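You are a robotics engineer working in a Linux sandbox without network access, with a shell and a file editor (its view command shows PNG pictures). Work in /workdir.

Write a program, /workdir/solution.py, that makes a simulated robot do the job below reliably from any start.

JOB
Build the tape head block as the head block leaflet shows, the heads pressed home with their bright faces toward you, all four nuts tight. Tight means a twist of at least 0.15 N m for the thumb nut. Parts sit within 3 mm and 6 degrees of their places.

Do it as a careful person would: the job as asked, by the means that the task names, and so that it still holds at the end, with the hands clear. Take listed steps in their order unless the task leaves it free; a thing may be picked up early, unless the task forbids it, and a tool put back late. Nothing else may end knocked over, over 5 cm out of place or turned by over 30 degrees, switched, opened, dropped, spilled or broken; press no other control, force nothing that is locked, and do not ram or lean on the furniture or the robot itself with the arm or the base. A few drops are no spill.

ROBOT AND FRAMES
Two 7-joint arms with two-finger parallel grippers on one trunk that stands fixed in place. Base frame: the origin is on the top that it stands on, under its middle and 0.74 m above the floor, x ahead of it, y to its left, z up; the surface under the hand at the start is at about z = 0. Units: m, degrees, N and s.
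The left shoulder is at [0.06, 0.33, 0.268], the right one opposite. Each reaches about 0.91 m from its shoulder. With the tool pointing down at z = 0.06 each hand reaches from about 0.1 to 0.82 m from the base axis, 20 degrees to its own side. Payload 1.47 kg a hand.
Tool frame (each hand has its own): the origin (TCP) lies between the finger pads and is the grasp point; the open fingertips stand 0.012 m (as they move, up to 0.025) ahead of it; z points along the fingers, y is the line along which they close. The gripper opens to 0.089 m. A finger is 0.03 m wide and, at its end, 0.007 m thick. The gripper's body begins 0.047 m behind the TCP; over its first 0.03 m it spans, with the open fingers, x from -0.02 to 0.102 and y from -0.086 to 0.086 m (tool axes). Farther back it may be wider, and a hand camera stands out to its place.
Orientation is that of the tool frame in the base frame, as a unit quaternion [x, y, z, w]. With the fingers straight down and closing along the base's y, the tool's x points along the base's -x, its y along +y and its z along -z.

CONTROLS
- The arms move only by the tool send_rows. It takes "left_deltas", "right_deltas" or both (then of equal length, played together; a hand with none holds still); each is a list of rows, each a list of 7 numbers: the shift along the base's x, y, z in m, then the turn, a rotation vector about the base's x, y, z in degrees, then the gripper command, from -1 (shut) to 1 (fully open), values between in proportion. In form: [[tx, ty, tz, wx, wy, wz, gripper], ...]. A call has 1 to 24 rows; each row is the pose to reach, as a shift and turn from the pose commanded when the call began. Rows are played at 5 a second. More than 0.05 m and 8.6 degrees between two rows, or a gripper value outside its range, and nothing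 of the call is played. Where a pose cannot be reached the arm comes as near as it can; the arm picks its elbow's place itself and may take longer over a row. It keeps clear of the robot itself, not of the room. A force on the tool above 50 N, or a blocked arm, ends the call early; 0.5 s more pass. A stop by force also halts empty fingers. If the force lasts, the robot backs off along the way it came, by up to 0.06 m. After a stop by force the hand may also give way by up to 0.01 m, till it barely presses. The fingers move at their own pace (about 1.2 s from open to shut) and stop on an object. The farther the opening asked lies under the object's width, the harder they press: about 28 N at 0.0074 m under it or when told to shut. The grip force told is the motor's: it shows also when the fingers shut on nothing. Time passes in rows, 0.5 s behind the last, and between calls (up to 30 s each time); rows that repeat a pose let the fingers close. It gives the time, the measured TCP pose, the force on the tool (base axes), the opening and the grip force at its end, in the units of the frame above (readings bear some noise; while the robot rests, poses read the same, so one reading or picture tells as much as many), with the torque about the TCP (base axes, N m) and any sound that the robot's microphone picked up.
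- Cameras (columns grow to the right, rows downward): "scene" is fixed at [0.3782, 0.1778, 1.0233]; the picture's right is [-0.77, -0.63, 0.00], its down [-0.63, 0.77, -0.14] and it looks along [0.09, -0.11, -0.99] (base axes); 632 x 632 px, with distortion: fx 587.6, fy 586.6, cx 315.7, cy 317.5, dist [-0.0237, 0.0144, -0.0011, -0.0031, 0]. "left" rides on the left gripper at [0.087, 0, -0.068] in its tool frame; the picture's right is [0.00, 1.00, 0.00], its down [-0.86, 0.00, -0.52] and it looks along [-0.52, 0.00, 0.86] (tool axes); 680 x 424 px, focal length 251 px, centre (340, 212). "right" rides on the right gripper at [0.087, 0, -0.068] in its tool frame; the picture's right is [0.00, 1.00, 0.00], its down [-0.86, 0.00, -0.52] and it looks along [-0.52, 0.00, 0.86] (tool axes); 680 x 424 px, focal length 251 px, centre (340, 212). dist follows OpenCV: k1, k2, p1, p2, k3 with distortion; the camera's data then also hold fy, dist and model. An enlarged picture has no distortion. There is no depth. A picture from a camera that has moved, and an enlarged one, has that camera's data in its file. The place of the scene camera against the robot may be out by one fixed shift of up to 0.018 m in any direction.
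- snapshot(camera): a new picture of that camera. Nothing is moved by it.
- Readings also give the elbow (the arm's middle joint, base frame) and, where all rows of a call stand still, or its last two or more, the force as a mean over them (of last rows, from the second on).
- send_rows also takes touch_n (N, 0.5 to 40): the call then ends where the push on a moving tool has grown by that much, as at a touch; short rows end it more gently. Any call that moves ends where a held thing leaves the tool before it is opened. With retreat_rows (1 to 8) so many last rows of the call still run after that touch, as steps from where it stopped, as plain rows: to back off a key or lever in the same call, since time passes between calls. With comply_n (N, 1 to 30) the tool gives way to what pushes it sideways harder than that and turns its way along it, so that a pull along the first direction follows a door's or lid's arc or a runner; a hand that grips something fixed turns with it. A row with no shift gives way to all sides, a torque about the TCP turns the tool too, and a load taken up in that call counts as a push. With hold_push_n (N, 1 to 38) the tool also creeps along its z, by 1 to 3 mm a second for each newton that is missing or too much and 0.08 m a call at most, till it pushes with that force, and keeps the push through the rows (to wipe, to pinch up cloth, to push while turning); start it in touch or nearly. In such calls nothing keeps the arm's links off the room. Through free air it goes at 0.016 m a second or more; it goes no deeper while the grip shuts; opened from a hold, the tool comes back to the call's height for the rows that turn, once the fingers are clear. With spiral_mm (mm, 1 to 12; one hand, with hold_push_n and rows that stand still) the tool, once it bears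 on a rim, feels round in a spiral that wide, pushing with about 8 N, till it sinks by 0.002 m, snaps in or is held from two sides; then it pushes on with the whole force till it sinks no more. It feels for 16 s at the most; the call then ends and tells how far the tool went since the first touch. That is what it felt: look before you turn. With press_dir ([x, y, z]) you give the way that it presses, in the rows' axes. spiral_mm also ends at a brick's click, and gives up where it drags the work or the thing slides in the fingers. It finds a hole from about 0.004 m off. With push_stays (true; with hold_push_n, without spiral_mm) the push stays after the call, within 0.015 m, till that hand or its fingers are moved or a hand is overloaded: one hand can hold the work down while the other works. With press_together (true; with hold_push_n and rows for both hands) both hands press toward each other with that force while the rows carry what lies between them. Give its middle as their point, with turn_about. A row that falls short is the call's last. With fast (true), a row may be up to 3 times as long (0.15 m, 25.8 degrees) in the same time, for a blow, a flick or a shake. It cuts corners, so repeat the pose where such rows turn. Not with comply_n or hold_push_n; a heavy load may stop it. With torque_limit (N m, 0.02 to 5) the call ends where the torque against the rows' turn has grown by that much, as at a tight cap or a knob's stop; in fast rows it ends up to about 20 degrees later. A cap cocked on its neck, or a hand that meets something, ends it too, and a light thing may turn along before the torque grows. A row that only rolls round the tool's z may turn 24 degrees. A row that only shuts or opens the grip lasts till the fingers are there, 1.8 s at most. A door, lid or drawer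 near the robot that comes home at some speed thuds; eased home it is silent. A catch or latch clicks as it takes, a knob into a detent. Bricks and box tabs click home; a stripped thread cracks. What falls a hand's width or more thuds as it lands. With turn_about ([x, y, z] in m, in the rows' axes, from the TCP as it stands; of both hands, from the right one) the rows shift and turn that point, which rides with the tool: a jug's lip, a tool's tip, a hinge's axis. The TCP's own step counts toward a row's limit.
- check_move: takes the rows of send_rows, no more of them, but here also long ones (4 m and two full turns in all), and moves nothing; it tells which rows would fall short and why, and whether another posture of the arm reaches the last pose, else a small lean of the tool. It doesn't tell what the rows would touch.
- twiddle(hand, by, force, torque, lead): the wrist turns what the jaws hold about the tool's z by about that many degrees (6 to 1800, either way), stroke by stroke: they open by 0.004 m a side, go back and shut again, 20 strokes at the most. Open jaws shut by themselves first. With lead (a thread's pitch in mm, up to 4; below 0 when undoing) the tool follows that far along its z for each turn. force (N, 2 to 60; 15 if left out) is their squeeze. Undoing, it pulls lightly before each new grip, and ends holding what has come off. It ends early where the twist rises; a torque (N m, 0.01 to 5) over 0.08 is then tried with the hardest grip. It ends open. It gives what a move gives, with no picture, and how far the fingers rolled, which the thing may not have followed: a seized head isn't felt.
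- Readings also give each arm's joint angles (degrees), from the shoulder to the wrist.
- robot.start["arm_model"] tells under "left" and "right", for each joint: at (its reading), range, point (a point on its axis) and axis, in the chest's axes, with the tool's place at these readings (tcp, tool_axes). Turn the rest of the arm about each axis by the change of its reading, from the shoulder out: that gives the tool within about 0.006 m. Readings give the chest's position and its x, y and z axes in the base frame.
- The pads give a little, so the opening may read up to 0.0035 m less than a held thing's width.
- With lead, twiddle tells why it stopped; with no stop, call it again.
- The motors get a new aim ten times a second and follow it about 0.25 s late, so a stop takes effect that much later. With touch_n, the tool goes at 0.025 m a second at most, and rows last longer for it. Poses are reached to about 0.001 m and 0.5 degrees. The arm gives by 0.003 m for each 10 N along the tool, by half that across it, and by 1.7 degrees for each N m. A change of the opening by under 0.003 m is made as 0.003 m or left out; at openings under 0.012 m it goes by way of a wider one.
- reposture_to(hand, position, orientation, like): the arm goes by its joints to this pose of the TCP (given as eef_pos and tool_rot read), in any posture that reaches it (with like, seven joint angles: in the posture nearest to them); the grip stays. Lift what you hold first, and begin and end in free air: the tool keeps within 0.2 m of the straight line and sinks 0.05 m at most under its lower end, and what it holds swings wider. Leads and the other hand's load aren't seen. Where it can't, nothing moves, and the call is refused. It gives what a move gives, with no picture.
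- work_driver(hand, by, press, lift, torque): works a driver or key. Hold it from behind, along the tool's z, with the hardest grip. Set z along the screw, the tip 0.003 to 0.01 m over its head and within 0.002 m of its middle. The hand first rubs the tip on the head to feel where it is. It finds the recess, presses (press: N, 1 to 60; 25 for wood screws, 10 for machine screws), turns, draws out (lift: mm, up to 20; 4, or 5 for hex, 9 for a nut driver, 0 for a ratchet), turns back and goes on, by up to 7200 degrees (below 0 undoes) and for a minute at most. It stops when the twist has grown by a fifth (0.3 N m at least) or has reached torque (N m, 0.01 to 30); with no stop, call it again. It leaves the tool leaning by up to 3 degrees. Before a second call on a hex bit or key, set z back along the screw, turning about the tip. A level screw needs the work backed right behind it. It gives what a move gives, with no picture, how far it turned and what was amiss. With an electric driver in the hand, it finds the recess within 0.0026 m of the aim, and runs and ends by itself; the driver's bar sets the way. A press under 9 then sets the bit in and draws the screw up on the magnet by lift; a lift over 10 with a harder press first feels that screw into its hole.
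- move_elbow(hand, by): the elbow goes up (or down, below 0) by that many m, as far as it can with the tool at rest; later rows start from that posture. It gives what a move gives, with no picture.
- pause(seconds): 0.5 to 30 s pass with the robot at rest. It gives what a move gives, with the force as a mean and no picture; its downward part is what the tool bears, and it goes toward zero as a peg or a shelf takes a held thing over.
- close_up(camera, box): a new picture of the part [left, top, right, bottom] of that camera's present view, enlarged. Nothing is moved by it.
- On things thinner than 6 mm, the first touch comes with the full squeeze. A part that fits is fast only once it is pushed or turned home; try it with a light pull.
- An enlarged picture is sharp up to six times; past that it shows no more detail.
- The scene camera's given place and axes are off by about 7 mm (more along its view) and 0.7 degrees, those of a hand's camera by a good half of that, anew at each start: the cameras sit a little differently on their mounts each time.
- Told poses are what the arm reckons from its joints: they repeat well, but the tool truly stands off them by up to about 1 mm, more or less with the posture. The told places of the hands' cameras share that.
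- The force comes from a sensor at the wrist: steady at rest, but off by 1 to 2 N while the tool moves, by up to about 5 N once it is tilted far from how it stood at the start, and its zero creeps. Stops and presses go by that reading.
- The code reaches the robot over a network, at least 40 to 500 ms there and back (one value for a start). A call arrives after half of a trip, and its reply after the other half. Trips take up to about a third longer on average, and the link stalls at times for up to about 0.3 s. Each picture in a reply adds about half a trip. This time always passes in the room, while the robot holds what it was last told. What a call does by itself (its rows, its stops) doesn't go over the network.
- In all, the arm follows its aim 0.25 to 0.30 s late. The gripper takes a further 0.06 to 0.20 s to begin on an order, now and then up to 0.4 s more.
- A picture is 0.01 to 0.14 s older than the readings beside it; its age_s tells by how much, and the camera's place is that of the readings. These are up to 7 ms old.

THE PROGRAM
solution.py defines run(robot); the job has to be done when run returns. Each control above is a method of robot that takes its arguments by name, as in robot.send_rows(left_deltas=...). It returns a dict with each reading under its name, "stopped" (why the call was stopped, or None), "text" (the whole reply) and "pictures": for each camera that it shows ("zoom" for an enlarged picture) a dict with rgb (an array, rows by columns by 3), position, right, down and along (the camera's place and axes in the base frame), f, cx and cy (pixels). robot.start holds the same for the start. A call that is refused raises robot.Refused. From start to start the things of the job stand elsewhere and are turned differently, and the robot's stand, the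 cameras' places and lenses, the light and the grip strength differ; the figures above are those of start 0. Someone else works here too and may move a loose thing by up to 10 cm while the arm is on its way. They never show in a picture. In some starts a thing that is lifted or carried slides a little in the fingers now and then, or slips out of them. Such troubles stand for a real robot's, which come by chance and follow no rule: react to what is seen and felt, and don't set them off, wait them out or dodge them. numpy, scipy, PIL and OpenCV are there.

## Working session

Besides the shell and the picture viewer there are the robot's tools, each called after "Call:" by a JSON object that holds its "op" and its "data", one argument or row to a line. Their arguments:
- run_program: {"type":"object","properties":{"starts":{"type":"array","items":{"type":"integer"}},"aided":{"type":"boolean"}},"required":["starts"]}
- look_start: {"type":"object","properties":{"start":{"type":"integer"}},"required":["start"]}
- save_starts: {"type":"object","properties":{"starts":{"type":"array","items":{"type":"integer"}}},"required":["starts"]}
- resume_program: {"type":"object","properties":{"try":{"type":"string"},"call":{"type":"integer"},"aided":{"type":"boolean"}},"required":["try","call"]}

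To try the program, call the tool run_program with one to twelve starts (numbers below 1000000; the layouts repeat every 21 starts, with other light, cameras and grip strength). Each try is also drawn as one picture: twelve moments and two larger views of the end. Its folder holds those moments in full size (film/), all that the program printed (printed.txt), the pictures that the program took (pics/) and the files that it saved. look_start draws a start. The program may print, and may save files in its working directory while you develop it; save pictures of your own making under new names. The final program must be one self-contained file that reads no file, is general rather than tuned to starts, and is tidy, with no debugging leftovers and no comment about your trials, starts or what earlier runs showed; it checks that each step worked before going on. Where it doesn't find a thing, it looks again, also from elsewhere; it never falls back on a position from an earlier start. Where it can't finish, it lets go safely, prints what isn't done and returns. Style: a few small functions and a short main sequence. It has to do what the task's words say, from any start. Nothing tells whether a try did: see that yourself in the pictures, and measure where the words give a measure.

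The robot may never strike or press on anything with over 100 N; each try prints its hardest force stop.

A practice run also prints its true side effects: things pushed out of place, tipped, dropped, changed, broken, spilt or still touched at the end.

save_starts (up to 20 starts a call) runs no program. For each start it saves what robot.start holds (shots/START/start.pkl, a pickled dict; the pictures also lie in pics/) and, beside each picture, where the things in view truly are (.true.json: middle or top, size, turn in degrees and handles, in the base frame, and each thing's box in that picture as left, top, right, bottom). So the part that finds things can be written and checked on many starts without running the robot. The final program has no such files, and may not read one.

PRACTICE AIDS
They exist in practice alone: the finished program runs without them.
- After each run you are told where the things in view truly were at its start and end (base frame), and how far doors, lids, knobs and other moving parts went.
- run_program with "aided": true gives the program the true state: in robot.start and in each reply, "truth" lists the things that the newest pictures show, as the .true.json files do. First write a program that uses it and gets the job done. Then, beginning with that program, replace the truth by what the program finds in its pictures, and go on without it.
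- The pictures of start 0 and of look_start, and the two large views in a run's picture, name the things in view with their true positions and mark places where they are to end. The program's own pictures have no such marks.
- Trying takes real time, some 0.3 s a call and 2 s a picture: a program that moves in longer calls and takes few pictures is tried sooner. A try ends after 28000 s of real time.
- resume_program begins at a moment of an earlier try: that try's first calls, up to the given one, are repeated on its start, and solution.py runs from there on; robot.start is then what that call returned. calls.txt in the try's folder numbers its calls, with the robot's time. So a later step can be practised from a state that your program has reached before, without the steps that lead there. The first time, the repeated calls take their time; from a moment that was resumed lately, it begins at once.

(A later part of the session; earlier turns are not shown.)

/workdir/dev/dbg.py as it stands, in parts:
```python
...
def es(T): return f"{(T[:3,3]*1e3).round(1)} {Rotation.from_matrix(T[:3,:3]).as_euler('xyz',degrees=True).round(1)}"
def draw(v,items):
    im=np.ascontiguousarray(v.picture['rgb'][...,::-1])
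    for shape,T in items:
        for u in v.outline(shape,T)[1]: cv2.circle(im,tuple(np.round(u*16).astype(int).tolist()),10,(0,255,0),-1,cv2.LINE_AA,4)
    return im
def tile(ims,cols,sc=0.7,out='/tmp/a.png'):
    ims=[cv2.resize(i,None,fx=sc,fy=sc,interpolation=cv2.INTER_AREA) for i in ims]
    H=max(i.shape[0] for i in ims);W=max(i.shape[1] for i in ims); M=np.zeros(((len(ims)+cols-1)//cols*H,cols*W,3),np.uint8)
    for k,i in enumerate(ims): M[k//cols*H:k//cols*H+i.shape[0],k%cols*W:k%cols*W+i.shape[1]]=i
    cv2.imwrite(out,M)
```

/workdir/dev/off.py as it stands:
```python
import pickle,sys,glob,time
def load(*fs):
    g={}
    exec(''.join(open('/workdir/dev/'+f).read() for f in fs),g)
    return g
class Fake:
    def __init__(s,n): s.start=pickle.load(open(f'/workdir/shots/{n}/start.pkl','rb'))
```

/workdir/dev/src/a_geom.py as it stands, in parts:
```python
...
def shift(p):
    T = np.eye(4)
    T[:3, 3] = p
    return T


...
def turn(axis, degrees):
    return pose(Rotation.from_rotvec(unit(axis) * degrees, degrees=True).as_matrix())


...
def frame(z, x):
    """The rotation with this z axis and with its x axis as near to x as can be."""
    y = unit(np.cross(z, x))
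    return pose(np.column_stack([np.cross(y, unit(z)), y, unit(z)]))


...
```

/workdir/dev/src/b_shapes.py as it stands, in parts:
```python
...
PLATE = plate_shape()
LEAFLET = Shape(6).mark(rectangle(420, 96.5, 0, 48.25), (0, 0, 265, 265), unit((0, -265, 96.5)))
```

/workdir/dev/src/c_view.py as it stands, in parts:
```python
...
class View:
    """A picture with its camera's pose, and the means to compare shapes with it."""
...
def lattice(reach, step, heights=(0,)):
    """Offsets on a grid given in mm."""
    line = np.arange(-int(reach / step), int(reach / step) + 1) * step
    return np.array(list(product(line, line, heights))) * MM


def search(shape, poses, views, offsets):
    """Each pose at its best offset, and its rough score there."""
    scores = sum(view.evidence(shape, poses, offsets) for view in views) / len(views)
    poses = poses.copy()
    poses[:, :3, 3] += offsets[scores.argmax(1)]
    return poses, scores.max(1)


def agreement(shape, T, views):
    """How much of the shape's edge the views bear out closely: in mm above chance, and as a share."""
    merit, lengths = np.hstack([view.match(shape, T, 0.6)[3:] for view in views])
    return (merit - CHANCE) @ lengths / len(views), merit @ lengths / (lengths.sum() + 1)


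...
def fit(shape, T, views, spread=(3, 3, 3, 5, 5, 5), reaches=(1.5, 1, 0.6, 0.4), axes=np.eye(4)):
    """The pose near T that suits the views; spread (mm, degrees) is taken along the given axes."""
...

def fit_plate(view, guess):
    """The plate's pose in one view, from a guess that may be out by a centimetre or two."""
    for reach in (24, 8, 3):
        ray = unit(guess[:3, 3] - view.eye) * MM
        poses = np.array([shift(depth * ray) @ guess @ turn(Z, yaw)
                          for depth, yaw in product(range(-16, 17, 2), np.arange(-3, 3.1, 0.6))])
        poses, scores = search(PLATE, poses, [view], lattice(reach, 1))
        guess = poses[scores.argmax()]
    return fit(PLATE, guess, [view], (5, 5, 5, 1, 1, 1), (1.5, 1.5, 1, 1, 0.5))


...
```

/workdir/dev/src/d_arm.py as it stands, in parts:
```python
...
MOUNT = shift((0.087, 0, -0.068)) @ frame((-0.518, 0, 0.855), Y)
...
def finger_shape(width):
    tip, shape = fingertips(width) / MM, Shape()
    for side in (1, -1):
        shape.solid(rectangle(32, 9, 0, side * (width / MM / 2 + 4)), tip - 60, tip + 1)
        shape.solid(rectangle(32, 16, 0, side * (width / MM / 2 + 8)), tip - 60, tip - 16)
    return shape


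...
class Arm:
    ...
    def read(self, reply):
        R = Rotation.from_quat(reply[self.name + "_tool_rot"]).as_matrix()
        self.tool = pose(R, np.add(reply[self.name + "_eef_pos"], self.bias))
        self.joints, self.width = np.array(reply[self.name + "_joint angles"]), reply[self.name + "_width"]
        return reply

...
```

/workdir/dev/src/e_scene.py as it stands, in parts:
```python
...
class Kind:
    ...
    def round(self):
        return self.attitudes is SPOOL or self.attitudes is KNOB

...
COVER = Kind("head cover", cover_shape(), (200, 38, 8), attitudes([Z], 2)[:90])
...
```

Call:
{"op": "run_program", "data": {
  "starts": [126,127,128,129,130,131,132,133,134,135,136,137],
  "aided": true
}}

```text
start 126: the program crashed; ended at 15 s after 7 calls; force stops 0; side effects: none; picture: runs/015_start126/film.png
truly, at the start (base frame, m): hum shield middle [0.188, -0.063, 0.024], turned 155.0 degrees; tape guide middle [0.594, -0.171, 0.026], turned 30.0 degrees; nylon collar middle [0.676, 0.017, 0.016], turned 9.0 degrees; tape guide middle [0.275, -0.063, 0.026], turned -1.0 degrees; nylon collar middle [0.263, 0.003, 0.016], turned -165.0 degrees; idler roller middle [0.687, -0.048, 0.018], turned -119.0 degrees; pinch roller middle [0.205, 0.045, 0.018], turned -180.0 degrees; head cover middle [0.465, -0.125, 0.027], turned 180.0 degrees; erase head middle [0.729, -0.144, 0.021], turned 81.0 degrees; record head middle [0.739, 0.007, 0.021], turned 24.0 degrees; play head middle [0.828, -0.019, 0.021], turned 78.0 degrees; thumb nut middle [0.792, -0.13, 0.017], turned 173.0 degrees; thumb nut middle [0.164, -0.13, 0.017], turned 85.0 degrees; thumb nut middle [0.618, -0.096, 0.017], turned 129.0 degrees; thumb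 nut middle [0.46, -0.197, 0.017], turned -76.0 degrees; head block leaflet middle [0.465, -0.332, 0.133], turned -180.0 degrees
truly, at the end (base frame, m): hum shield middle [0.188, -0.063, 0.024], turned 155.0 degrees; tape guide middle [0.594, -0.171, 0.026], turned 30.0 degrees; nylon collar middle [0.676, 0.017, 0.016], turned 9.0 degrees; tape guide middle [0.275, -0.063, 0.026], turned -1.0 degrees; nylon collar middle [0.263, 0.003, 0.016], turned -165.0 degrees; idler roller middle [0.687, -0.048, 0.018], turned -119.0 degrees; pinch roller middle [0.205, 0.045, 0.018], turned -180.0 degrees; head cover middle [0.465, -0.125, 0.027], turned 180.0 degrees; erase head middle [0.729, -0.144, 0.021], turned 81.0 degrees; record head middle [0.739, 0.007, 0.021], turned 24.0 degrees; play head middle [0.828, -0.019, 0.021], turned 78.0 degrees; thumb nut middle [0.792, -0.13, 0.017], turned 173.0 degrees; thumb nut middle [0.164, -0.13, 0.017], turned 85.0 degrees; thumb nut middle [0.618, -0.096, 0.017], turned 129.0 degrees; thumb nut middle [0.46, -0.197, 0.017], turned -76.0 degrees; head block plate middle [0.465, -0.005, 0.045], turned 180.0 degrees
Traceback (most recent call last):
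  File "solution.py", line 816, in run
    l=get('head block leaflet'); room.leaflet=shift([*l['centre'][:2],0])@turn(Z,180+(l['yaw']+90)%180-90)@shift([0,-0.0965,0])
  File "solution.py", line 814, in <lambda>
    get=lambda n:[t for t in robot.truth.values() if t['name']==n][0]
                 ~~~~~~~~~~~~~~~~~~~~~~~~~~~~~~~~~~~~~~~~~~~~~~~~~^^^
IndexError: list index out of range

start 127: the program crashed; ended at 16 s after 7 calls; force stops 0; side effects: none; picture: runs/015_start127/film.png
truly, at the start (base frame, m): hum shield middle [0.103, 0.01, 0.024], turned 62.0 degrees; tape guide middle [0.538, -0.221, 0.009], turned 0.0 degrees; nylon collar middle [0.534, 0.089, 0.01], turned -170.0 degrees; tape guide middle [0.276, -0.107, 0.026], turned -88.0 degrees; nylon collar middle [0.247, -0.042, 0.016], turned -130.0 degrees; idler roller middle [0.761, -0.148, 0.018], turned 151.0 degrees; pinch roller middle [0.205, 0.045, 0.018], turned 180.0 degrees; head cover middle [0.465, -0.125, 0.027], turned 180.0 degrees; erase head middle [0.696, 0.028, 0.023], turned 0.0 degrees; record head middle [0.799, 0.072, 0.021], turned -96.0 degrees; play head middle [0.796, 0.013, 0.021], turned -74.0 degrees; thumb nut middle [0.687, -0.124, 0.017], turned -160.0 degrees; thumb nut middle [0.203, -0.13, 0.017], turned 16.0 degrees; thumb nut middle [0.636, -0.125, 0.017], turned -156.0 degrees; thumb nut middle [0.317, -0.129, 0.017], turned -133.0 degrees; head block leaflet middle [0.53, -0.338, 0.133], turned -180.0 degrees
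truly, at the end (base frame, m): hum shield middle [0.103, 0.01, 0.024], turned 62.0 degrees; tape guide middle [0.538, -0.221, 0.009], turned 0.0 degrees; nylon collar middle [0.534, 0.089, 0.01], turned -170.0 degrees; tape guide middle [0.276, -0.107, 0.026], turned -88.0 degrees; nylon collar middle [0.247, -0.042, 0.016], turned -130.0 degrees; idler roller middle [0.761, -0.148, 0.018], turned 151.0 degrees; pinch roller middle [0.205, 0.045, 0.018], turned 180.0 degrees; head cover middle [0.465, -0.125, 0.027], turned 180.0 degrees; erase head middle [0.696, 0.028, 0.023], turned 0.0 degrees; record head middle [0.799, 0.072, 0.021], turned -96.0 degrees; play head middle [0.796, 0.013, 0.021], turned -74.0 degrees; thumb nut middle [0.687, -0.124, 0.017], turned -160.0 degrees; thumb nut middle [0.203, -0.13, 0.017], turned 16.0 degrees; thumb nut middle [0.636, -0.125, 0.017], turned -156.0 degrees; thumb nut middle [0.317, -0.129, 0.017], turned -133.0 degrees; head block plate middle [0.465, -0.005, 0.045], turned 180.0 degrees
Traceback (most recent call last):
  File "solution.py", line 816, in run
    l=get('head block leaflet'); room.leaflet=shift([*l['centre'][:2],0])@turn(Z,180+(l['yaw']+90)%180-90)@shift([0,-0.0965,0])
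  File "solution.py", line 814, in <lambda>
    get=lambda n:[t for t in robot.truth.values() if t['name']==n][0]
                 ~~~~~~~~~~~~~~~~~~~~~~~~~~~~~~~~~~~~~~~~~~~~~~~~~^^^
IndexError: list index out of range

start 128: the program ran to its end; ended at 471 s after 175 calls; force stops 0; side effects: none; picture: runs/015_start128/film.png
truly, at the start (base frame, m): hum shield middle [0.152, -0.01, 0.024], turned 4.0 degrees; tape guide middle [0.619, -0.17, 0.026], turned -133.0 degrees; nylon collar middle [0.791, -0.127, 0.016], turned -38.0 degrees; tape guide middle [0.335, -0.102, 0.026], turned 53.0 degrees; nylon collar middle [0.234, -0.042, 0.016], turned -38.0 degrees; idler roller middle [0.735, -0.116, 0.018], turned -162.0 degrees; pinch roller middle [0.205, 0.045, 0.018], turned 180.0 degrees; head cover middle [0.465, -0.125, 0.027], turned 180.0 degrees; erase head middle [0.807, 0.091, 0.013], turned -2.0 degrees; record head middle [0.655, 0.003, 0.02], turned -166.0 degrees; play head middle [0.822, -0.024, 0.02], turned 154.0 degrees; thumb nut middle [0.736, -0.168, 0.017], turned -169.0 degrees; thumb nut middle [0.119, 0.089, 0.011], turned -165.0 degrees; thumb nut middle [0.522, -0.185, 0.017], turned 21.0 degrees; thumb nut middle [0.294, -0.02, 0.017], turned -93.0 degrees; head block leaflet middle [0.457, -0.33, 0.133], turned -178.0 degrees
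truly, at the end (base frame, m): hum shield middle [0.152, -0.01, 0.024], turned 4.0 degrees; tape guide middle [0.619, -0.17, 0.026], turned -133.0 degrees; nylon collar middle [0.791, -0.127, 0.016], turned -38.0 degrees; tape guide middle [0.335, -0.102, 0.026], turned 53.0 degrees; nylon collar middle [0.234, -0.042, 0.016], turned -38.0 degrees; idler roller middle [0.735, -0.116, 0.018], turned -162.0 degrees; pinch roller middle [0.205, 0.045, 0.018], turned 180.0 degrees; head cover middle [0.465, -0.125, 0.027], turned 180.0 degrees; erase head middle [0.807, 0.091, 0.013], turned -2.0 degrees; record head middle [0.655, 0.003, 0.02], turned -166.0 degrees; play head middle [0.822, -0.024, 0.02], turned 154.0 degrees; thumb nut middle [0.736, -0.168, 0.017], turned -169.0 degrees; thumb nut middle [0.119, 0.089, 0.011], turned -165.0 degrees; thumb nut middle [0.522, -0.185, 0.017], turned 21.0 degrees; thumb nut middle [0.294, -0.02, 0.017], turned -93.0 degrees; head block tray middle [0.465, -0.06, 0.011], turned 180.0 degrees
end 26 639

start 129: the program crashed; ended at 18 s after 7 calls; force stops 0; side effects: none; picture: runs/015_start129/film.png
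truly, at the start (base frame, m): hum shield middle [0.115, -0.066, 0.024], turned -145.0 degrees; tape guide middle [0.57, -0.192, 0.026], turned -175.0 degrees; nylon collar middle [0.802, 0.022, 0.016], turned -97.0 degrees; tape guide middle [0.479, -0.179, 0.026], turned 83.0 degrees; nylon collar middle [0.263, -0.041, 0.016], turned 19.0 degrees; idler roller middle [0.748, -0.151, 0.018], turned -124.0 degrees; pinch roller middle [0.205, 0.045, 0.018], turned 180.0 degrees; head cover middle [0.465, -0.125, 0.027], turned 180.0 degrees; erase head middle [0.645, 0.056, 0.029], turned 180.0 degrees; record head middle [0.817, -0.036, 0.021], turned 87.0 degrees; play head middle [0.771, -0.044, 0.021], turned 5.0 degrees; thumb nut middle [0.69, -0.012, 0.017], turned 59.0 degrees; thumb nut middle [0.197, -0.088, 0.017], turned 70.0 degrees; thumb nut middle [0.665, -0.174, 0.017], turned -9.0 degrees; thumb nut middle [0.337, -0.182, 0.017], turned -134.0 degrees; head block leaflet middle [0.481, -0.338, 0.133], turned 179.0 degrees
truly, at the end (base frame, m): hum shield middle [0.115, -0.066, 0.024], turned -145.0 degrees; tape guide middle [0.57, -0.192, 0.026], turned -175.0 degrees; nylon collar middle [0.802, 0.022, 0.016], turned -97.0 degrees; tape guide middle [0.479, -0.179, 0.026], turned 83.0 degrees; nylon collar middle [0.263, -0.041, 0.016], turned 19.0 degrees; idler roller middle [0.748, -0.151, 0.018], turned -124.0 degrees; pinch roller middle [0.205, 0.045, 0.018], turned 180.0 degrees; head cover middle [0.465, -0.125, 0.027], turned 180.0 degrees; erase head middle [0.645, 0.056, 0.029], turned 180.0 degrees; record head middle [0.817, -0.036, 0.021], turned 87.0 degrees; play head middle [0.771, -0.044, 0.021], turned 5.0 degrees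; thumb nut middle [0.69, -0.012, 0.017], turned 59.0 degrees; thumb nut middle [0.197, -0.088, 0.017], turned 70.0 degrees; thumb nut middle [0.665, -0.174, 0.017], turned -9.0 degrees; thumb nut middle [0.337, -0.182, 0.017], turned -134.0 degrees; head block plate middle [0.465, -0.005, 0.045], turned 180.0 degrees
Traceback (most recent call last):
  File "solution.py", line 816, in run
    l=get('head block leaflet'); room.leaflet=shift([*l['centre'][:2],0])@turn(Z,180+(l['yaw']+90)%180-90)@shift([0,-0.0965,0])
  File "solution.py", line 814, in <lambda>
    get=lambda n:[t for t in robot.truth.values() if t['name']==n][0]
                 ~~~~~~~~~~~~~~~~~~~~~~~~~~~~~~~~~~~~~~~~~~~~~~~~~^^^
IndexError: list index out of range

start 130: the program crashed; ended at 16 s after 7 calls; force stops 0; side effects: none; picture: runs/015_start130/film.png
truly, at the start (base frame, m): hum shield middle [0.419, 0.108, 0.013], turned -7.0 degrees; tape guide middle [0.645, -0.01, 0.026], turned 180.0 degrees; nylon collar middle [0.606, 0.078, 0.016], turned -170.0 degrees; tape guide middle [0.248, -0.09, 0.026], turned -154.0 degrees; nylon collar middle [0.258, -0.048, 0.016], turned 91.0 degrees; idler roller middle [0.782, -0.075, 0.018], turned -71.0 degrees; pinch roller middle [0.205, 0.045, 0.018], turned 180.0 degrees; head cover middle [0.465, -0.125, 0.027], turned 180.0 degrees; erase head middle [0.806, -0.016, 0.021], turned -49.0 degrees; record head middle [0.713, -0.008, 0.021], turned -89.0 degrees; play head middle [0.706, -0.043, 0.021], turned -3.0 degrees; thumb nut middle [0.695, -0.153, 0.017], turned 105.0 degrees; thumb nut middle [0.15, -0.009, 0.017], turned 147.0 degrees; thumb nut middle [0.628, -0.135, 0.017], turned 171.0 degrees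; thumb nut middle [0.51, -0.177, 0.017], turned -145.0 degrees; head block leaflet middle [0.436, -0.345, 0.133], turned 180.0 degrees
truly, at the end (base frame, m): hum shield middle [0.419, 0.108, 0.013], turned -7.0 degrees; tape guide middle [0.645, -0.01, 0.026], turned 180.0 degrees; nylon collar middle [0.606, 0.078, 0.016], turned -170.0 degrees; tape guide middle [0.248, -0.09, 0.026], turned -154.0 degrees; nylon collar middle [0.258, -0.048, 0.016], turned 91.0 degrees; idler roller middle [0.782, -0.075, 0.018], turned -71.0 degrees; pinch roller middle [0.205, 0.045, 0.018], turned 180.0 degrees; head cover middle [0.465, -0.125, 0.027], turned 180.0 degrees; erase head middle [0.806, -0.016, 0.021], turned -49.0 degrees; record head middle [0.713, -0.008, 0.021], turned -89.0 degrees; play head middle [0.706, -0.043, 0.021], turned -3.0 degrees; thumb nut middle [0.695, -0.153, 0.017], turned 105.0 degrees; thumb nut middle [0.15, -0.009, 0.017], turned 147.0 degrees; thumb nut middle [0.628, -0.135, 0.017], turned 171.0 degrees; thumb nut middle [0.51, -0.177, 0.017], turned -145.0 degrees; head block leaflet middle [0.436, -0.345, 0.133], turned 180.0 degrees
Traceback (most recent call last):
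  File "solution.py", line 815, in run
    c=get('head block plate')['centre']; plate=room.plate=shift([c[0],c[1],0.03])@turn(Z,180)
      ~~~^^^^^^^^^^^^^^^^^^^^
  File "solution.py", line 814, in <lambda>
    get=lambda n:[t for t in robot.truth.values() if t['name']==n][0]
                 ~~~~~~~~~~~~~~~~~~~~~~~~~~~~~~~~~~~~~~~~~~~~~~~~~^^^
IndexError: list index out of range

start 131: the program crashed; ended at 17 s after 7 calls; force stops 0; side effects: none; picture: runs/015_start131/film.png
truly, at the start (base frame, m): hum shield middle [0.18, -0.091, 0.024], turned 95.0 degrees; tape guide middle [0.645, -0.01, 0.026], turned 180.0 degrees; nylon collar middle [0.724, -0.164, 0.016], turned -58.0 degrees; tape guide middle [0.267, -0.085, 0.026], turned -79.0 degrees; nylon collar middle [0.221, -0.049, 0.016], turned -117.0 degrees; idler roller middle [0.788, -0.087, 0.018], turned 101.0 degrees; pinch roller middle [0.205, 0.045, 0.018], turned 180.0 degrees; head cover middle [0.465, -0.125, 0.027], turned 180.0 degrees; erase head middle [0.714, -0.092, 0.021], turned -25.0 degrees; record head middle [0.787, 0.073, 0.023], turned 100.0 degrees; play head middle [0.469, 0.101, 0.011], turned 70.0 degrees; thumb nut middle [0.814, -0.028, 0.017], turned 89.0 degrees; thumb nut middle [0.157, 0.066, 0.017], turned -171.0 degrees; thumb nut middle [0.673, -0.169, 0.017], turned 95.0 degrees; thumb nut middle [0.357, -0.186, 0.017], turned 18.0 degrees; head block leaflet middle [0.484, -0.325, 0.133], turned -179.0 degrees
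truly, at the end (base frame, m): hum shield middle [0.18, -0.091, 0.024], turned 95.0 degrees; tape guide middle [0.645, -0.01, 0.026], turned 180.0 degrees; nylon collar middle [0.724, -0.164, 0.016], turned -58.0 degrees; tape guide middle [0.267, -0.085, 0.026], turned -79.0 degrees; nylon collar middle [0.221, -0.049, 0.016], turned -117.0 degrees; idler roller middle [0.788, -0.087, 0.018], turned 101.0 degrees; pinch roller middle [0.205, 0.045, 0.018], turned 180.0 degrees; head cover middle [0.465, -0.125, 0.027], turned 180.0 degrees; erase head middle [0.714, -0.092, 0.021], turned -25.0 degrees; record head middle [0.787, 0.073, 0.023], turned 100.0 degrees; play head middle [0.469, 0.101, 0.011], turned 70.0 degrees; thumb nut middle [0.814, -0.028, 0.017], turned 89.0 degrees; thumb nut middle [0.157, 0.066, 0.017], turned -171.0 degrees; thumb nut middle [0.673, -0.169, 0.017], turned 95.0 degrees; thumb nut middle [0.357, -0.186, 0.017], turned 18.0 degrees; head block plate middle [0.465, -0.005, 0.045], turned 180.0 degrees
Traceback (most recent call last):
  File "solution.py", line 816, in run
    l=get('head block leaflet'); room.leaflet=shift([*l['centre'][:2],0])@turn(Z,180+(l['yaw']+90)%180-90)@shift([0,-0.0965,0])
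  File "solution.py", line 814, in <lambda>
    get=lambda n:[t for t in robot.truth.values() if t['name']==n][0]
                 ~~~~~~~~~~~~~~~~~~~~~~~~~~~~~~~~~~~~~~~~~~~~~~~~~^^^
IndexError: list index out of range

start 132: the program crashed; ended at 16 s after 7 calls; force stops 0; side effects: none; picture: runs/015_start132/film.png
truly, at the start (base frame, m): hum shield middle [0.168, -0.03, 0.024], turned -1.0 degrees; tape guide middle [0.398, -0.197, 0.026], turned -1.0 degrees; nylon collar middle [0.748, -0.119, 0.016], turned 7.0 degrees; tape guide middle [0.252, -0.145, 0.026], turned 177.0 degrees; nylon collar middle [0.264, 0.04, 0.016], turned 97.0 degrees; idler roller middle [0.826, -0.026, 0.018], turned -49.0 degrees; pinch roller middle [0.205, 0.045, 0.018], turned 180.0 degrees; head cover middle [0.465, -0.125, 0.027], turned 180.0 degrees; erase head middle [0.695, -0.029, 0.021], turned -41.0 degrees; record head middle [0.745, -0.07, 0.021], turned 114.0 degrees; play head middle [0.521, 0.103, 0.011], turned 93.0 degrees; thumb nut middle [0.723, 0.022, 0.017], turned 160.0 degrees; thumb nut middle [0.098, -0.004, 0.017], turned 53.0 degrees; thumb nut middle [0.681, -0.126, 0.017], turned -17.0 degrees; thumb nut middle [0.327, -0.142, 0.017], turned 37.0 degrees; head block plate middle [0.465, -0.005, 0.045], turned 180.0 degrees
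truly, at the end (base frame, m): hum shield middle [0.168, -0.03, 0.024], turned -1.0 degrees; tape guide middle [0.398, -0.197, 0.026], turned -1.0 degrees; nylon collar middle [0.748, -0.119, 0.016], turned 7.0 degrees; tape guide middle [0.252, -0.145, 0.026], turned 177.0 degrees; nylon collar middle [0.264, 0.04, 0.016], turned 97.0 degrees; idler roller middle [0.826, -0.026, 0.018], turned -49.0 degrees; pinch roller middle [0.205, 0.045, 0.018], turned 180.0 degrees; head cover middle [0.465, -0.125, 0.027], turned 180.0 degrees; erase head middle [0.695, -0.029, 0.021], turned -41.0 degrees; record head middle [0.745, -0.07, 0.021], turned 114.0 degrees; play head middle [0.521, 0.103, 0.011], turned 93.0 degrees; thumb nut middle [0.723, 0.022, 0.017], turned 160.0 degrees; thumb nut middle [0.098, -0.004, 0.017], turned 53.0 degrees; thumb nut middle [0.681, -0.126, 0.017], turned -17.0 degrees; thumb nut middle [0.327, -0.142, 0.017], turned 37.0 degrees; head block plate middle [0.465, -0.005, 0.045], turned 180.0 degrees
Traceback (most recent call last):
  File "solution.py", line 816, in run
    l=get('head block leaflet'); room.leaflet=shift([*l['centre'][:2],0])@turn(Z,180+(l['yaw']+90)%180-90)@shift([0,-0.0965,0])
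  File "solution.py", line 814, in <lambda>
    get=lambda n:[t for t in robot.truth.values() if t['name']==n][0]
                 ~~~~~~~~~~~~~~~~~~~~~~~~~~~~~~~~~~~~~~~~~~~~~~~~~^^^
IndexError: list index out of range

start 133: the program ran to its end; ended at 431 s after 175 calls; force stops 0; side effects: none; picture: runs/015_start133/film.png
truly, at the start (base frame, m): hum shield middle [0.138, 0.058, 0.024], turned 125.0 degrees; tape guide middle [0.539, -0.179, 0.026], turned 12.0 degrees; nylon collar middle [0.709, -0.172, 0.016], turned -152.0 degrees; tape guide middle [0.275, -0.153, 0.026], turned -86.0 degrees; nylon collar middle [0.23, -0.01, 0.016], turned 180.0 degrees; idler roller middle [0.704, -0.107, 0.018], turned -169.0 degrees; pinch roller middle [0.205, 0.045, 0.018], turned 180.0 degrees; head cover middle [0.465, -0.125, 0.027], turned 180.0 degrees; erase head middle [0.645, 0.056, 0.029], turned 180.0 degrees; record head middle [0.743, -0.03, 0.021], turned 66.0 degrees; play head middle [0.83, -0.04, 0.021], turned -151.0 degrees; thumb nut middle [0.773, 0.015, 0.017], turned -48.0 degrees; thumb nut middle [0.141, -0.021, 0.017], turned -35.0 degrees; thumb nut middle [0.609, -0.12, 0.017], turned 86.0 degrees; thumb nut middle [0.424, -0.198, 0.017], turned 94.0 degrees; head block leaflet middle [0.427, -0.341, 0.133], turned -180.0 degrees
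truly, at the end (base frame, m): hum shield middle [0.138, 0.058, 0.024], turned 125.0 degrees; tape guide middle [0.539, -0.179, 0.026], turned 12.0 degrees; nylon collar middle [0.709, -0.172, 0.016], turned -152.0 degrees; tape guide middle [0.275, -0.153, 0.026], turned -86.0 degrees; nylon collar middle [0.23, -0.01, 0.016], turned 180.0 degrees; idler roller middle [0.704, -0.107, 0.018], turned -169.0 degrees; pinch roller middle [0.205, 0.045, 0.018], turned 180.0 degrees; head cover middle [0.465, -0.125, 0.027], turned 180.0 degrees; erase head middle [0.645, 0.056, 0.029], turned 180.0 degrees; thumb nut middle [0.773, 0.015, 0.017], turned -48.0 degrees; thumb nut middle [0.141, -0.021, 0.017], turned -35.0 degrees; thumb nut middle [0.609, -0.12, 0.017], turned 86.0 degrees; thumb nut middle [0.424, -0.198, 0.017], turned 94.0 degrees; head block plate middle [0.465, -0.005, 0.045], turned 180.0 degrees; head block tray middle [0.465, -0.06, 0.011], turned 180.0 degrees; head block leaflet middle [0.427, -0.341, 0.133], turned -180.0 degrees
end 24 588

start 134: the program crashed; ended at 16 s after 7 calls; force stops 0; side effects: none; picture: runs/015_start134/film.png
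truly, at the start (base frame, m): hum shield middle [0.179, -0.115, 0.024], turned 46.0 degrees; tape guide middle [0.625, -0.034, 0.026], turned -5.0 degrees; nylon collar middle [0.73, -0.057, 0.016], turned 106.0 degrees; tape guide middle [0.3, -0.137, 0.026], turned -142.0 degrees; nylon collar middle [0.249, -0.047, 0.016], turned -58.0 degrees; idler roller middle [0.826, 0.053, 0.018], turned -165.0 degrees; pinch roller middle [0.205, 0.045, 0.018], turned 180.0 degrees; head cover middle [0.465, -0.125, 0.027], turned 180.0 degrees; erase head middle [0.812, -0.027, 0.021], turned 62.0 degrees; record head middle [0.698, -0.181, 0.021], turned -101.0 degrees; play head middle [0.66, 0.014, 0.021], turned 51.0 degrees; thumb nut middle [0.805, -0.106, 0.017], turned -101.0 degrees; thumb nut middle [0.192, -0.051, 0.017], turned -176.0 degrees; thumb nut middle [0.521, -0.182, 0.017], turned -67.0 degrees; thumb nut middle [0.458, -0.184, 0.017], turned -170.0 degrees; head block leaflet middle [0.487, -0.337, 0.133], turned -178.0 degrees
truly, at the end (base frame, m): hum shield middle [0.179, -0.115, 0.024], turned 46.0 degrees; tape guide middle [0.625, -0.034, 0.026], turned -5.0 degrees; nylon collar middle [0.73, -0.057, 0.016], turned 106.0 degrees; tape guide middle [0.3, -0.137, 0.026], turned -142.0 degrees; nylon collar middle [0.249, -0.047, 0.016], turned -58.0 degrees; idler roller middle [0.826, 0.053, 0.018], turned -165.0 degrees; pinch roller middle [0.205, 0.045, 0.018], turned 180.0 degrees; head cover middle [0.465, -0.125, 0.027], turned 180.0 degrees; erase head middle [0.812, -0.027, 0.021], turned 62.0 degrees; record head middle [0.698, -0.181, 0.021], turned -101.0 degrees; play head middle [0.66, 0.014, 0.021], turned 51.0 degrees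; thumb nut middle [0.805, -0.106, 0.017], turned -101.0 degrees; thumb nut middle [0.192, -0.051, 0.017], turned -176.0 degrees; thumb nut middle [0.521, -0.182, 0.017], turned -67.0 degrees; thumb nut middle [0.458, -0.184, 0.017], turned -170.0 degrees; head block plate middle [0.465, -0.005, 0.045], turned 180.0 degrees
Traceback (most recent call last):
  File "solution.py", line 816, in run
    l=get('head block leaflet'); room.leaflet=shift([*l['centre'][:2],0])@turn(Z,180+(l['yaw']+90)%180-90)@shift([0,-0.0965,0])
  File "solution.py", line 814, in <lambda>
    get=lambda n:[t for t in robot.truth.values() if t['name']==n][0]
                 ~~~~~~~~~~~~~~~~~~~~~~~~~~~~~~~~~~~~~~~~~~~~~~~~~^^^
IndexError: list index out of range

start 135: the program ran to its end; ended at 438 s after 179 calls; force stops 0; side effects: none; picture: runs/015_start135/film.png
truly, at the start (base frame, m): hum shield middle [0.316, 0.111, 0.014], turned -22.0 degrees; tape guide middle [0.667, -0.163, 0.026], turned 42.0 degrees; nylon collar middle [0.546, 0.095, 0.009], turned 176.0 degrees; tape guide middle [0.428, -0.171, 0.026], turned -19.0 degrees; nylon collar middle [0.209, -0.009, 0.016], turned 164.0 degrees; idler roller middle [0.743, -0.11, 0.018], turned 159.0 degrees; pinch roller middle [0.252, 0.047, 0.018], turned 82.0 degrees; head cover middle [0.465, -0.125, 0.027], turned 180.0 degrees; erase head middle [0.793, -0.094, 0.021], turned 151.0 degrees; record head middle [0.831, -0.023, 0.022], turned -66.0 degrees; play head middle [0.82, 0.053, 0.021], turned 178.0 degrees; thumb nut middle [0.704, -0.038, 0.017], turned -120.0 degrees; thumb nut middle [0.11, -0.057, 0.017], turned 107.0 degrees; thumb nut middle [0.562, -0.197, 0.017], turned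 -34.0 degrees; thumb nut middle [0.312, -0.101, 0.017], turned 119.0 degrees; head block leaflet middle [0.466, -0.33, 0.133], turned -179.0 degrees
truly, at the end (base frame, m): hum shield middle [0.316, 0.111, 0.014], turned -22.0 degrees; tape guide middle [0.667, -0.163, 0.026], turned 42.0 degrees; nylon collar middle [0.546, 0.095, 0.009], turned 176.0 degrees; tape guide middle [0.428, -0.171, 0.026], turned -19.0 degrees; nylon collar middle [0.209, -0.009, 0.016], turned 164.0 degrees; idler roller middle [0.743, -0.11, 0.018], turned 159.0 degrees; pinch roller middle [0.252, 0.047, 0.018], turned 82.0 degrees; head cover middle [0.465, -0.125, 0.027], turned 180.0 degrees; erase head middle [0.793, -0.094, 0.021], turned 151.0 degrees; record head middle [0.831, -0.023, 0.022], turned -66.0 degrees; play head middle [0.82, 0.053, 0.021], turned 178.0 degrees; thumb nut middle [0.704, -0.038, 0.017], turned -120.0 degrees; thumb nut middle [0.11, -0.057, 0.017], turned 107.0 degrees; thumb nut middle [0.562, -0.197, 0.017], turned -34.0 degrees; thumb nut middle [0.312, -0.101, 0.017], turned 119.0 degrees; head block tray middle [0.465, -0.06, 0.011], turned 180.0 degrees
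end 26 610

start 136: the program ran to its end; ended at 438 s after 172 calls; force stops 0; side effects: none; picture: runs/015_start136/film.png
truly, at the start (base frame, m): hum shield middle [0.21, -0.087, 0.024], turned 3.0 degrees; tape guide middle [0.518, -0.175, 0.026], turned -24.0 degrees; nylon collar middle [0.739, -0.058, 0.016], turned 56.0 degrees; tape guide middle [0.432, -0.182, 0.026], turned -172.0 degrees; nylon collar middle [0.217, -0.045, 0.016], turned -52.0 degrees; idler roller middle [0.648, -0.007, 0.018], turned -52.0 degrees; pinch roller middle [0.252, 0.047, 0.018], turned 122.0 degrees; head cover middle [0.465, -0.125, 0.027], turned 180.0 degrees; erase head middle [0.741, -0.139, 0.021], turned 58.0 degrees; record head middle [0.824, -0.062, 0.021], turned 17.0 degrees; play head middle [0.705, 0.019, 0.021], turned 106.0 degrees; thumb nut middle [0.796, -0.119, 0.017], turned 154.0 degrees; thumb nut middle [0.124, 0.053, 0.017], turned 172.0 degrees; thumb nut middle [0.635, -0.113, 0.017], turned -125.0 degrees; thumb nut middle [0.319, -0.142, 0.017], turned 148.0 degrees; head block leaflet middle [0.437, -0.341, 0.133], turned -179.0 degrees
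truly, at the end (base frame, m): hum shield middle [0.21, -0.087, 0.024], turned 3.0 degrees; tape guide middle [0.518, -0.175, 0.026], turned -24.0 degrees; nylon collar middle [0.739, -0.058, 0.016], turned 56.0 degrees; tape guide middle [0.432, -0.182, 0.026], turned -172.0 degrees; nylon collar middle [0.217, -0.045, 0.016], turned -52.0 degrees; idler roller middle [0.648, -0.007, 0.018], turned -52.0 degrees; pinch roller middle [0.252, 0.047, 0.018], turned 122.0 degrees; head cover middle [0.465, -0.125, 0.027], turned 180.0 degrees; erase head middle [0.741, -0.139, 0.021], turned 58.0 degrees; record head middle [0.824, -0.062, 0.021], turned 17.0 degrees; play head middle [0.705, 0.019, 0.021], turned 106.0 degrees; thumb nut middle [0.796, -0.119, 0.017], turned 154.0 degrees; thumb nut middle [0.124, 0.053, 0.017], turned 172.0 degrees; thumb nut middle [0.635, -0.113, 0.017], turned -125.0 degrees; thumb nut middle [0.319, -0.142, 0.017], turned 148.0 degrees; head block plate middle [0.465, -0.005, 0.045], turned 180.0 degrees
end 26 585

start 137: the program crashed; ended at 17 s after 7 calls; force stops 0; side effects: none; picture: runs/015_start137/film.png
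truly, at the start (base frame, m): hum shield middle [0.43, 0.097, 0.018], turned 164.0 degrees; tape guide middle [0.424, -0.197, 0.026], turned 168.0 degrees; nylon collar middle [0.795, 0.059, 0.016], turned 121.0 degrees; tape guide middle [0.286, -0.154, 0.026], turned -162.0 degrees; nylon collar middle [0.204, -0.021, 0.016], turned -13.0 degrees; idler roller middle [0.703, -0.035, 0.018], turned 117.0 degrees; pinch roller middle [0.205, 0.045, 0.018], turned 180.0 degrees; head cover middle [0.465, -0.125, 0.027], turned 180.0 degrees; erase head middle [0.687, 0.021, 0.02], turned 56.0 degrees; record head middle [0.773, -0.049, 0.02], turned -38.0 degrees; play head middle [0.793, -0.126, 0.02], turned 91.0 degrees; thumb nut middle [0.705, -0.169, 0.017], turned -69.0 degrees; thumb nut middle [0.237, -0.123, 0.017], turned 130.0 degrees; thumb nut middle [0.633, -0.117, 0.017], turned -48.0 degrees; thumb nut middle [0.321, -0.11, 0.017], turned 126.0 degrees; head block leaflet middle [0.475, -0.34, 0.133], turned -179.0 degrees
truly, at the end (base frame, m): hum shield middle [0.43, 0.097, 0.018], turned 164.0 degrees; tape guide middle [0.424, -0.197, 0.026], turned 168.0 degrees; nylon collar middle [0.795, 0.059, 0.016], turned 121.0 degrees; tape guide middle [0.286, -0.154, 0.026], turned -162.0 degrees; nylon collar middle [0.204, -0.021, 0.016], turned -13.0 degrees; idler roller middle [0.703, -0.035, 0.018], turned 117.0 degrees; pinch roller middle [0.205, 0.045, 0.018], turned 180.0 degrees; head cover middle [0.465, -0.125, 0.027], turned 180.0 degrees; erase head middle [0.687, 0.021, 0.02], turned 56.0 degrees; record head middle [0.773, -0.049, 0.02], turned -38.0 degrees; play head middle [0.793, -0.126, 0.02], turned 91.0 degrees; thumb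 nut middle [0.705, -0.169, 0.017], turned -69.0 degrees; thumb nut middle [0.237, -0.123, 0.017], turned 130.0 degrees; thumb nut middle [0.633, -0.117, 0.017], turned -48.0 degrees; thumb nut middle [0.321, -0.11, 0.017], turned 126.0 degrees; head block plate middle [0.465, -0.005, 0.045], turned 180.0 degrees
Traceback (most recent call last):
  File "solution.py", line 816, in run
    l=get('head block leaflet'); room.leaflet=shift([*l['centre'][:2],0])@turn(Z,180+(l['yaw']+90)%180-90)@shift([0,-0.0965,0])
  File "solution.py", line 814, in <lambda>
    get=lambda n:[t for t in robot.truth.values() if t['name']==n][0]
                 ~~~~~~~~~~~~~~~~~~~~~~~~~~~~~~~~~~~~~~~~~~~~~~~~~^^^
IndexError: list index out of range
```

```bash
cd /workdir/dev; ls ../runs/015_start126/pics; cat ../runs/015_start126/pics/*zoom*.json | head -c 700; cat > k10.py <<'E'
from off import *
globals().update(load('src/a_geom.py','src/b_shapes.py','src/c_view.py','src/d_arm.py','src/e_scene.py','dbg.py'))
import json
def pics(d):
    out=[]
    for f in sorted(glob.glob(d+'/pics/*zoom*.png')):
        p=json.load(open(f[:-4]+'.json')); p['rgb']=cv2.imread(f)[...,::-1]; out.append(p)
        if len(out)==2: break
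    return out
if __name__=='__main__':
    tile([p['rgb'][...,::-1] for s in (126,130) for p in pics(f'../runs/015_start{s}')],2,0.9)
E
python3 k10.py
```

```text
000_left.json
000_left.png
000_right.json
000_right.png
000_scene.json
000_scene.png
007_zoom.json
007_zoom.png
009_zoom.json
009_zoom.png
{"position": [0.4703, 0.0902, 0.525], "right": [-1.0, -0.0021, -0.0002], "down": [-0.0021, 0.9975, -0.0712], "along": [0.0004, -0.0712, -0.9975], "f": 251.4, "cx": 340.0, "cy": 212.0, "age_s": 0.024}{"position": [0.4697, -0.0514, 0.5175], "right": [-0.0043, -1.0, 0.0021], "down": [-0.9932, 0.0046, 0.1164], "along": [-0.1164, -0.0016, -0.9932], "f": 251.4, "cx": 340.0, "cy": 212.0, "age_s": 0.049}
```

View /tmp/a.png

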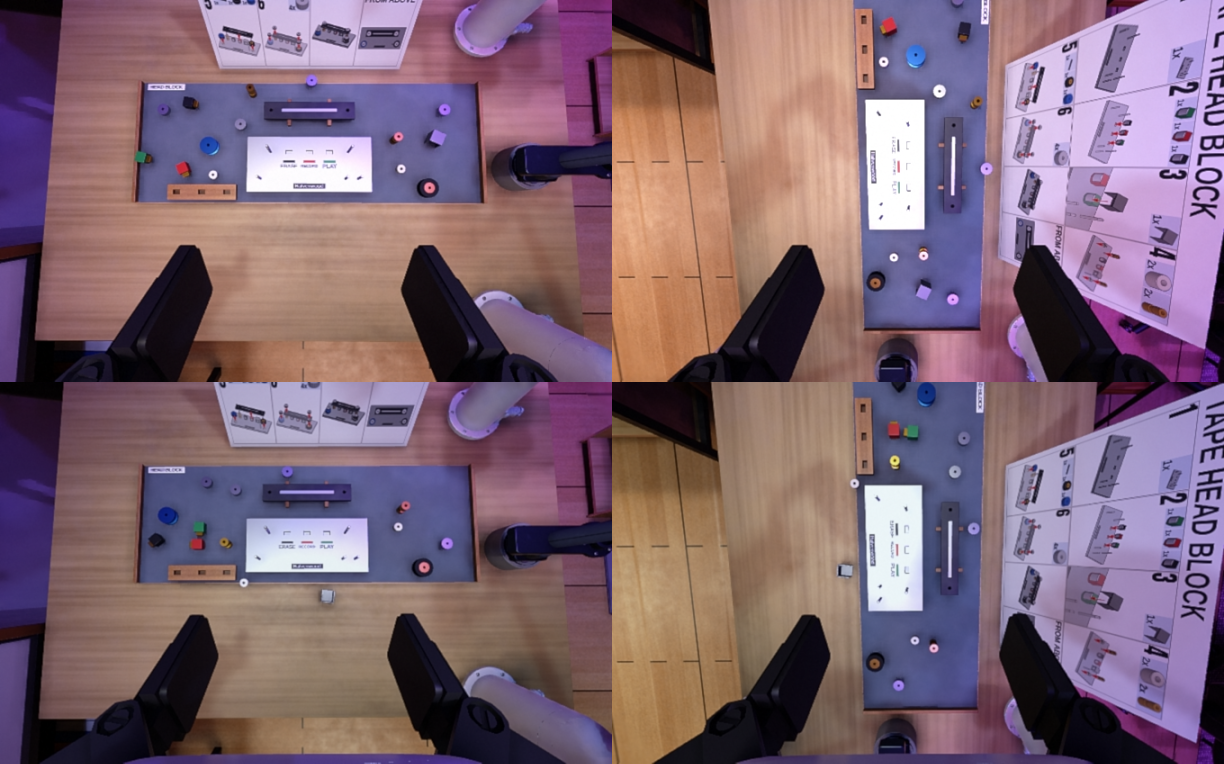

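```bash
cd /workdir/dev; python3 - <<'E'
def sub(f,a,b):
    s=open(f).read(); assert a in s,(f,a); open(f,'w').write(s.replace(a,b))
sub('src/c_view.py','''def fit_plate(view''','''def find(shape, T, views, reach, swing):
    """The pose of a large level thing within reach (mm) and swing (degrees) of T."""
    for reach, step, yaws in ((reach, 4, np.arange(-swing, swing, 2)), (20, 2, range(-4, 5)), (8, 1, (-1, 0, 1))):
        found = [search(shape, T[None] @ turn(Z, yaw), views, lattice(reach, step)) for yaw in yaws]
        T = max(found, key=lambda pair: pair[1][0])[0][0]
    return fit(shape, T, views, (5, 5, 2, 0.01, 0.01, 2), (3, 2, 1))


def fit_plate(view''')
E
cat > k11.py <<'E'
from k10 import *
TR={126:(465,-332,180),127:(530,-338,180),128:(457,-330,-178),129:(481,-338,179),130:(436,-345,180),131:(484,-325,-179),133:(427,-341,180),134:(487,-337,-178),135:(466,-330,-179),136:(437,-341,-179),137:(475,-340,-179),132:0}
for s in range(126,138):
    V=[]
    for p in pics(f'../runs/015_start{s}'):
        told=shift(p['position'])@frame(p['along'],p['right']); v=View(p,told,told,np.array([0.5,-0.1,0]),[(finger_shape(0.089),told@inv(MOUNT))]); v.picture=p; V.append(v)
    t=time.time(); P=find(PLATE,shift([0.5,0,0.03]),V[:1],200,180); t1=time.time()
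    Lf=find(LEAFLET,P@shift([0,0.24,-0.03]),V,160,20); t2=time.time()
    C=find(COVER.shape,P@shift([0,0.12,-0.004]),V,160,90)
    print(s,es(P),round(agreement(PLATE,P,V)[1],2),round(t1-t,1),'|',es(Lf@shift([0,0.0965,0])),TR[s],round(agreement(LEAFLET,Lf,V)[1],2),round(t2-t1,1),'|',es(C)[:22],round(agreement(COVER.shape,C,V)[1],2),round(time.time()-t2,1))
tile([draw(v,[(PLATE,P),(LEAFLET,Lf),(COVER.shape,C)]) for v in V],2,0.9)
E
python3 k11.py
```

```text
126 [465.2  -8.6  31. ] [  -0.     0.  -178.3] 0.43 4.2 | [ 457.7 -338.9    0.2] [ -0.    0.  179.9] (465, -332, 180) 0.66 0.6 | [ 466.7 -129.1   22.7] 0.75 1.9
127 [467.4  -1.1  32.7] [   0.    -0.  -179.8] 0.84 3.9 | [ 533.5 -334.5    5.5] [   0.    -0.  -179.7] (530, -338, 180) 0.7 0.5 | [ 467.8 -122.1   26.4] 0.76 1.4
128 [465.1  -6.8  31.8] [  0.   -0.  179.7] 0.82 3.5 | [ 454.3 -333.4    3.5] [   0.    0. -179.] (457, -330, -178) 0.68 0.6 | [ 464.4 -126.    30.4] 0.83 1.8
129 [467.8  -5.9  38.1] [   0.    -0.  -179.8] 0.95 3.8 | [ 477.3 -338.7   11. ] [  0.   -0.  179.3] (481, -338, 179) 0.73 0.5 | [ 467.2 -126.2   33.9] 0.86 1.4
130 [467.6  -5.2  30.3] [   0.     0.  -179.8] 0.71 2.8 | [ 427.  -340.9    1.6] [  -0.    -0.  -179.7] (436, -345, 180) 0.55 0.5 | [ 467.5 -120.3   31.8] 0.74 1.6
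131 [465.2 -10.   28.8] [  0.   -0.  179.9] 0.41 2.8 | [ 485.4 -334.4   -4.6] [   0.    -0.  -179.1] (484, -325, -179) 0.5 0.5 | [ 464.5 -124.3   24.1] 0.85 1.4
132 [465.   -6.7  19.1] [ -0.   -0.  179.5] 0.87 2.8 | [ 472.8 -349.1  -13. ] [  0.   -0.  178.8] 0 0.51 0.4 | [ 464.4 -125.4   17.8] 0.83 1.3
133 [465.   -6.8  27.6] [ -0.  -0. 180.] 0.91 2.8 | [ 423.3 -353.2    0.5] [  -0.   -0. -180.] (427, -341, 180) 0.53 0.4 | [ 464.6 -126.4   25.4] 0.86 1.5
134 [465.2  -0.   23.8] [  0.   0. 180.] 0.63 2.7 | [ 483.5 -340.6   -2.4] [  -0.    -0.  -178.4] (487, -337, -178) 0.59 0.4 | [ 464.5 -124.2   19.4] 0.56 1.3
135 [463.8  -8.   19.9] [ -0.   -0.  179.6] 0.74 2.7 | [ 454.9 -335.9  -10. ] [  -0.     0.  -179.9] (466, -330, -179) 0.58 0.4 | [ 462.6 -125.2   21. ] 0.82 1.3
136 [464.5  -4.   34.4] [  0.   -0.  179.8] 0.7 3.0 | [ 433.7 -344.2    6.8] [  -0.    0. -180.] (437, -341, -179) 0.52 0.6 | [ 464.7 -127.9   27.2] 0.64 1.4
137 [470.3  -5.6  30.9] [   0.    -0.  -179.9] 0.63 2.8 | [ 462.1 -334.4    3.7] [  -0.    0. -179.] (475, -340, -179) 0.53 0.5 | [ 468.1 -121.    35.7] 0.73 1.3
```

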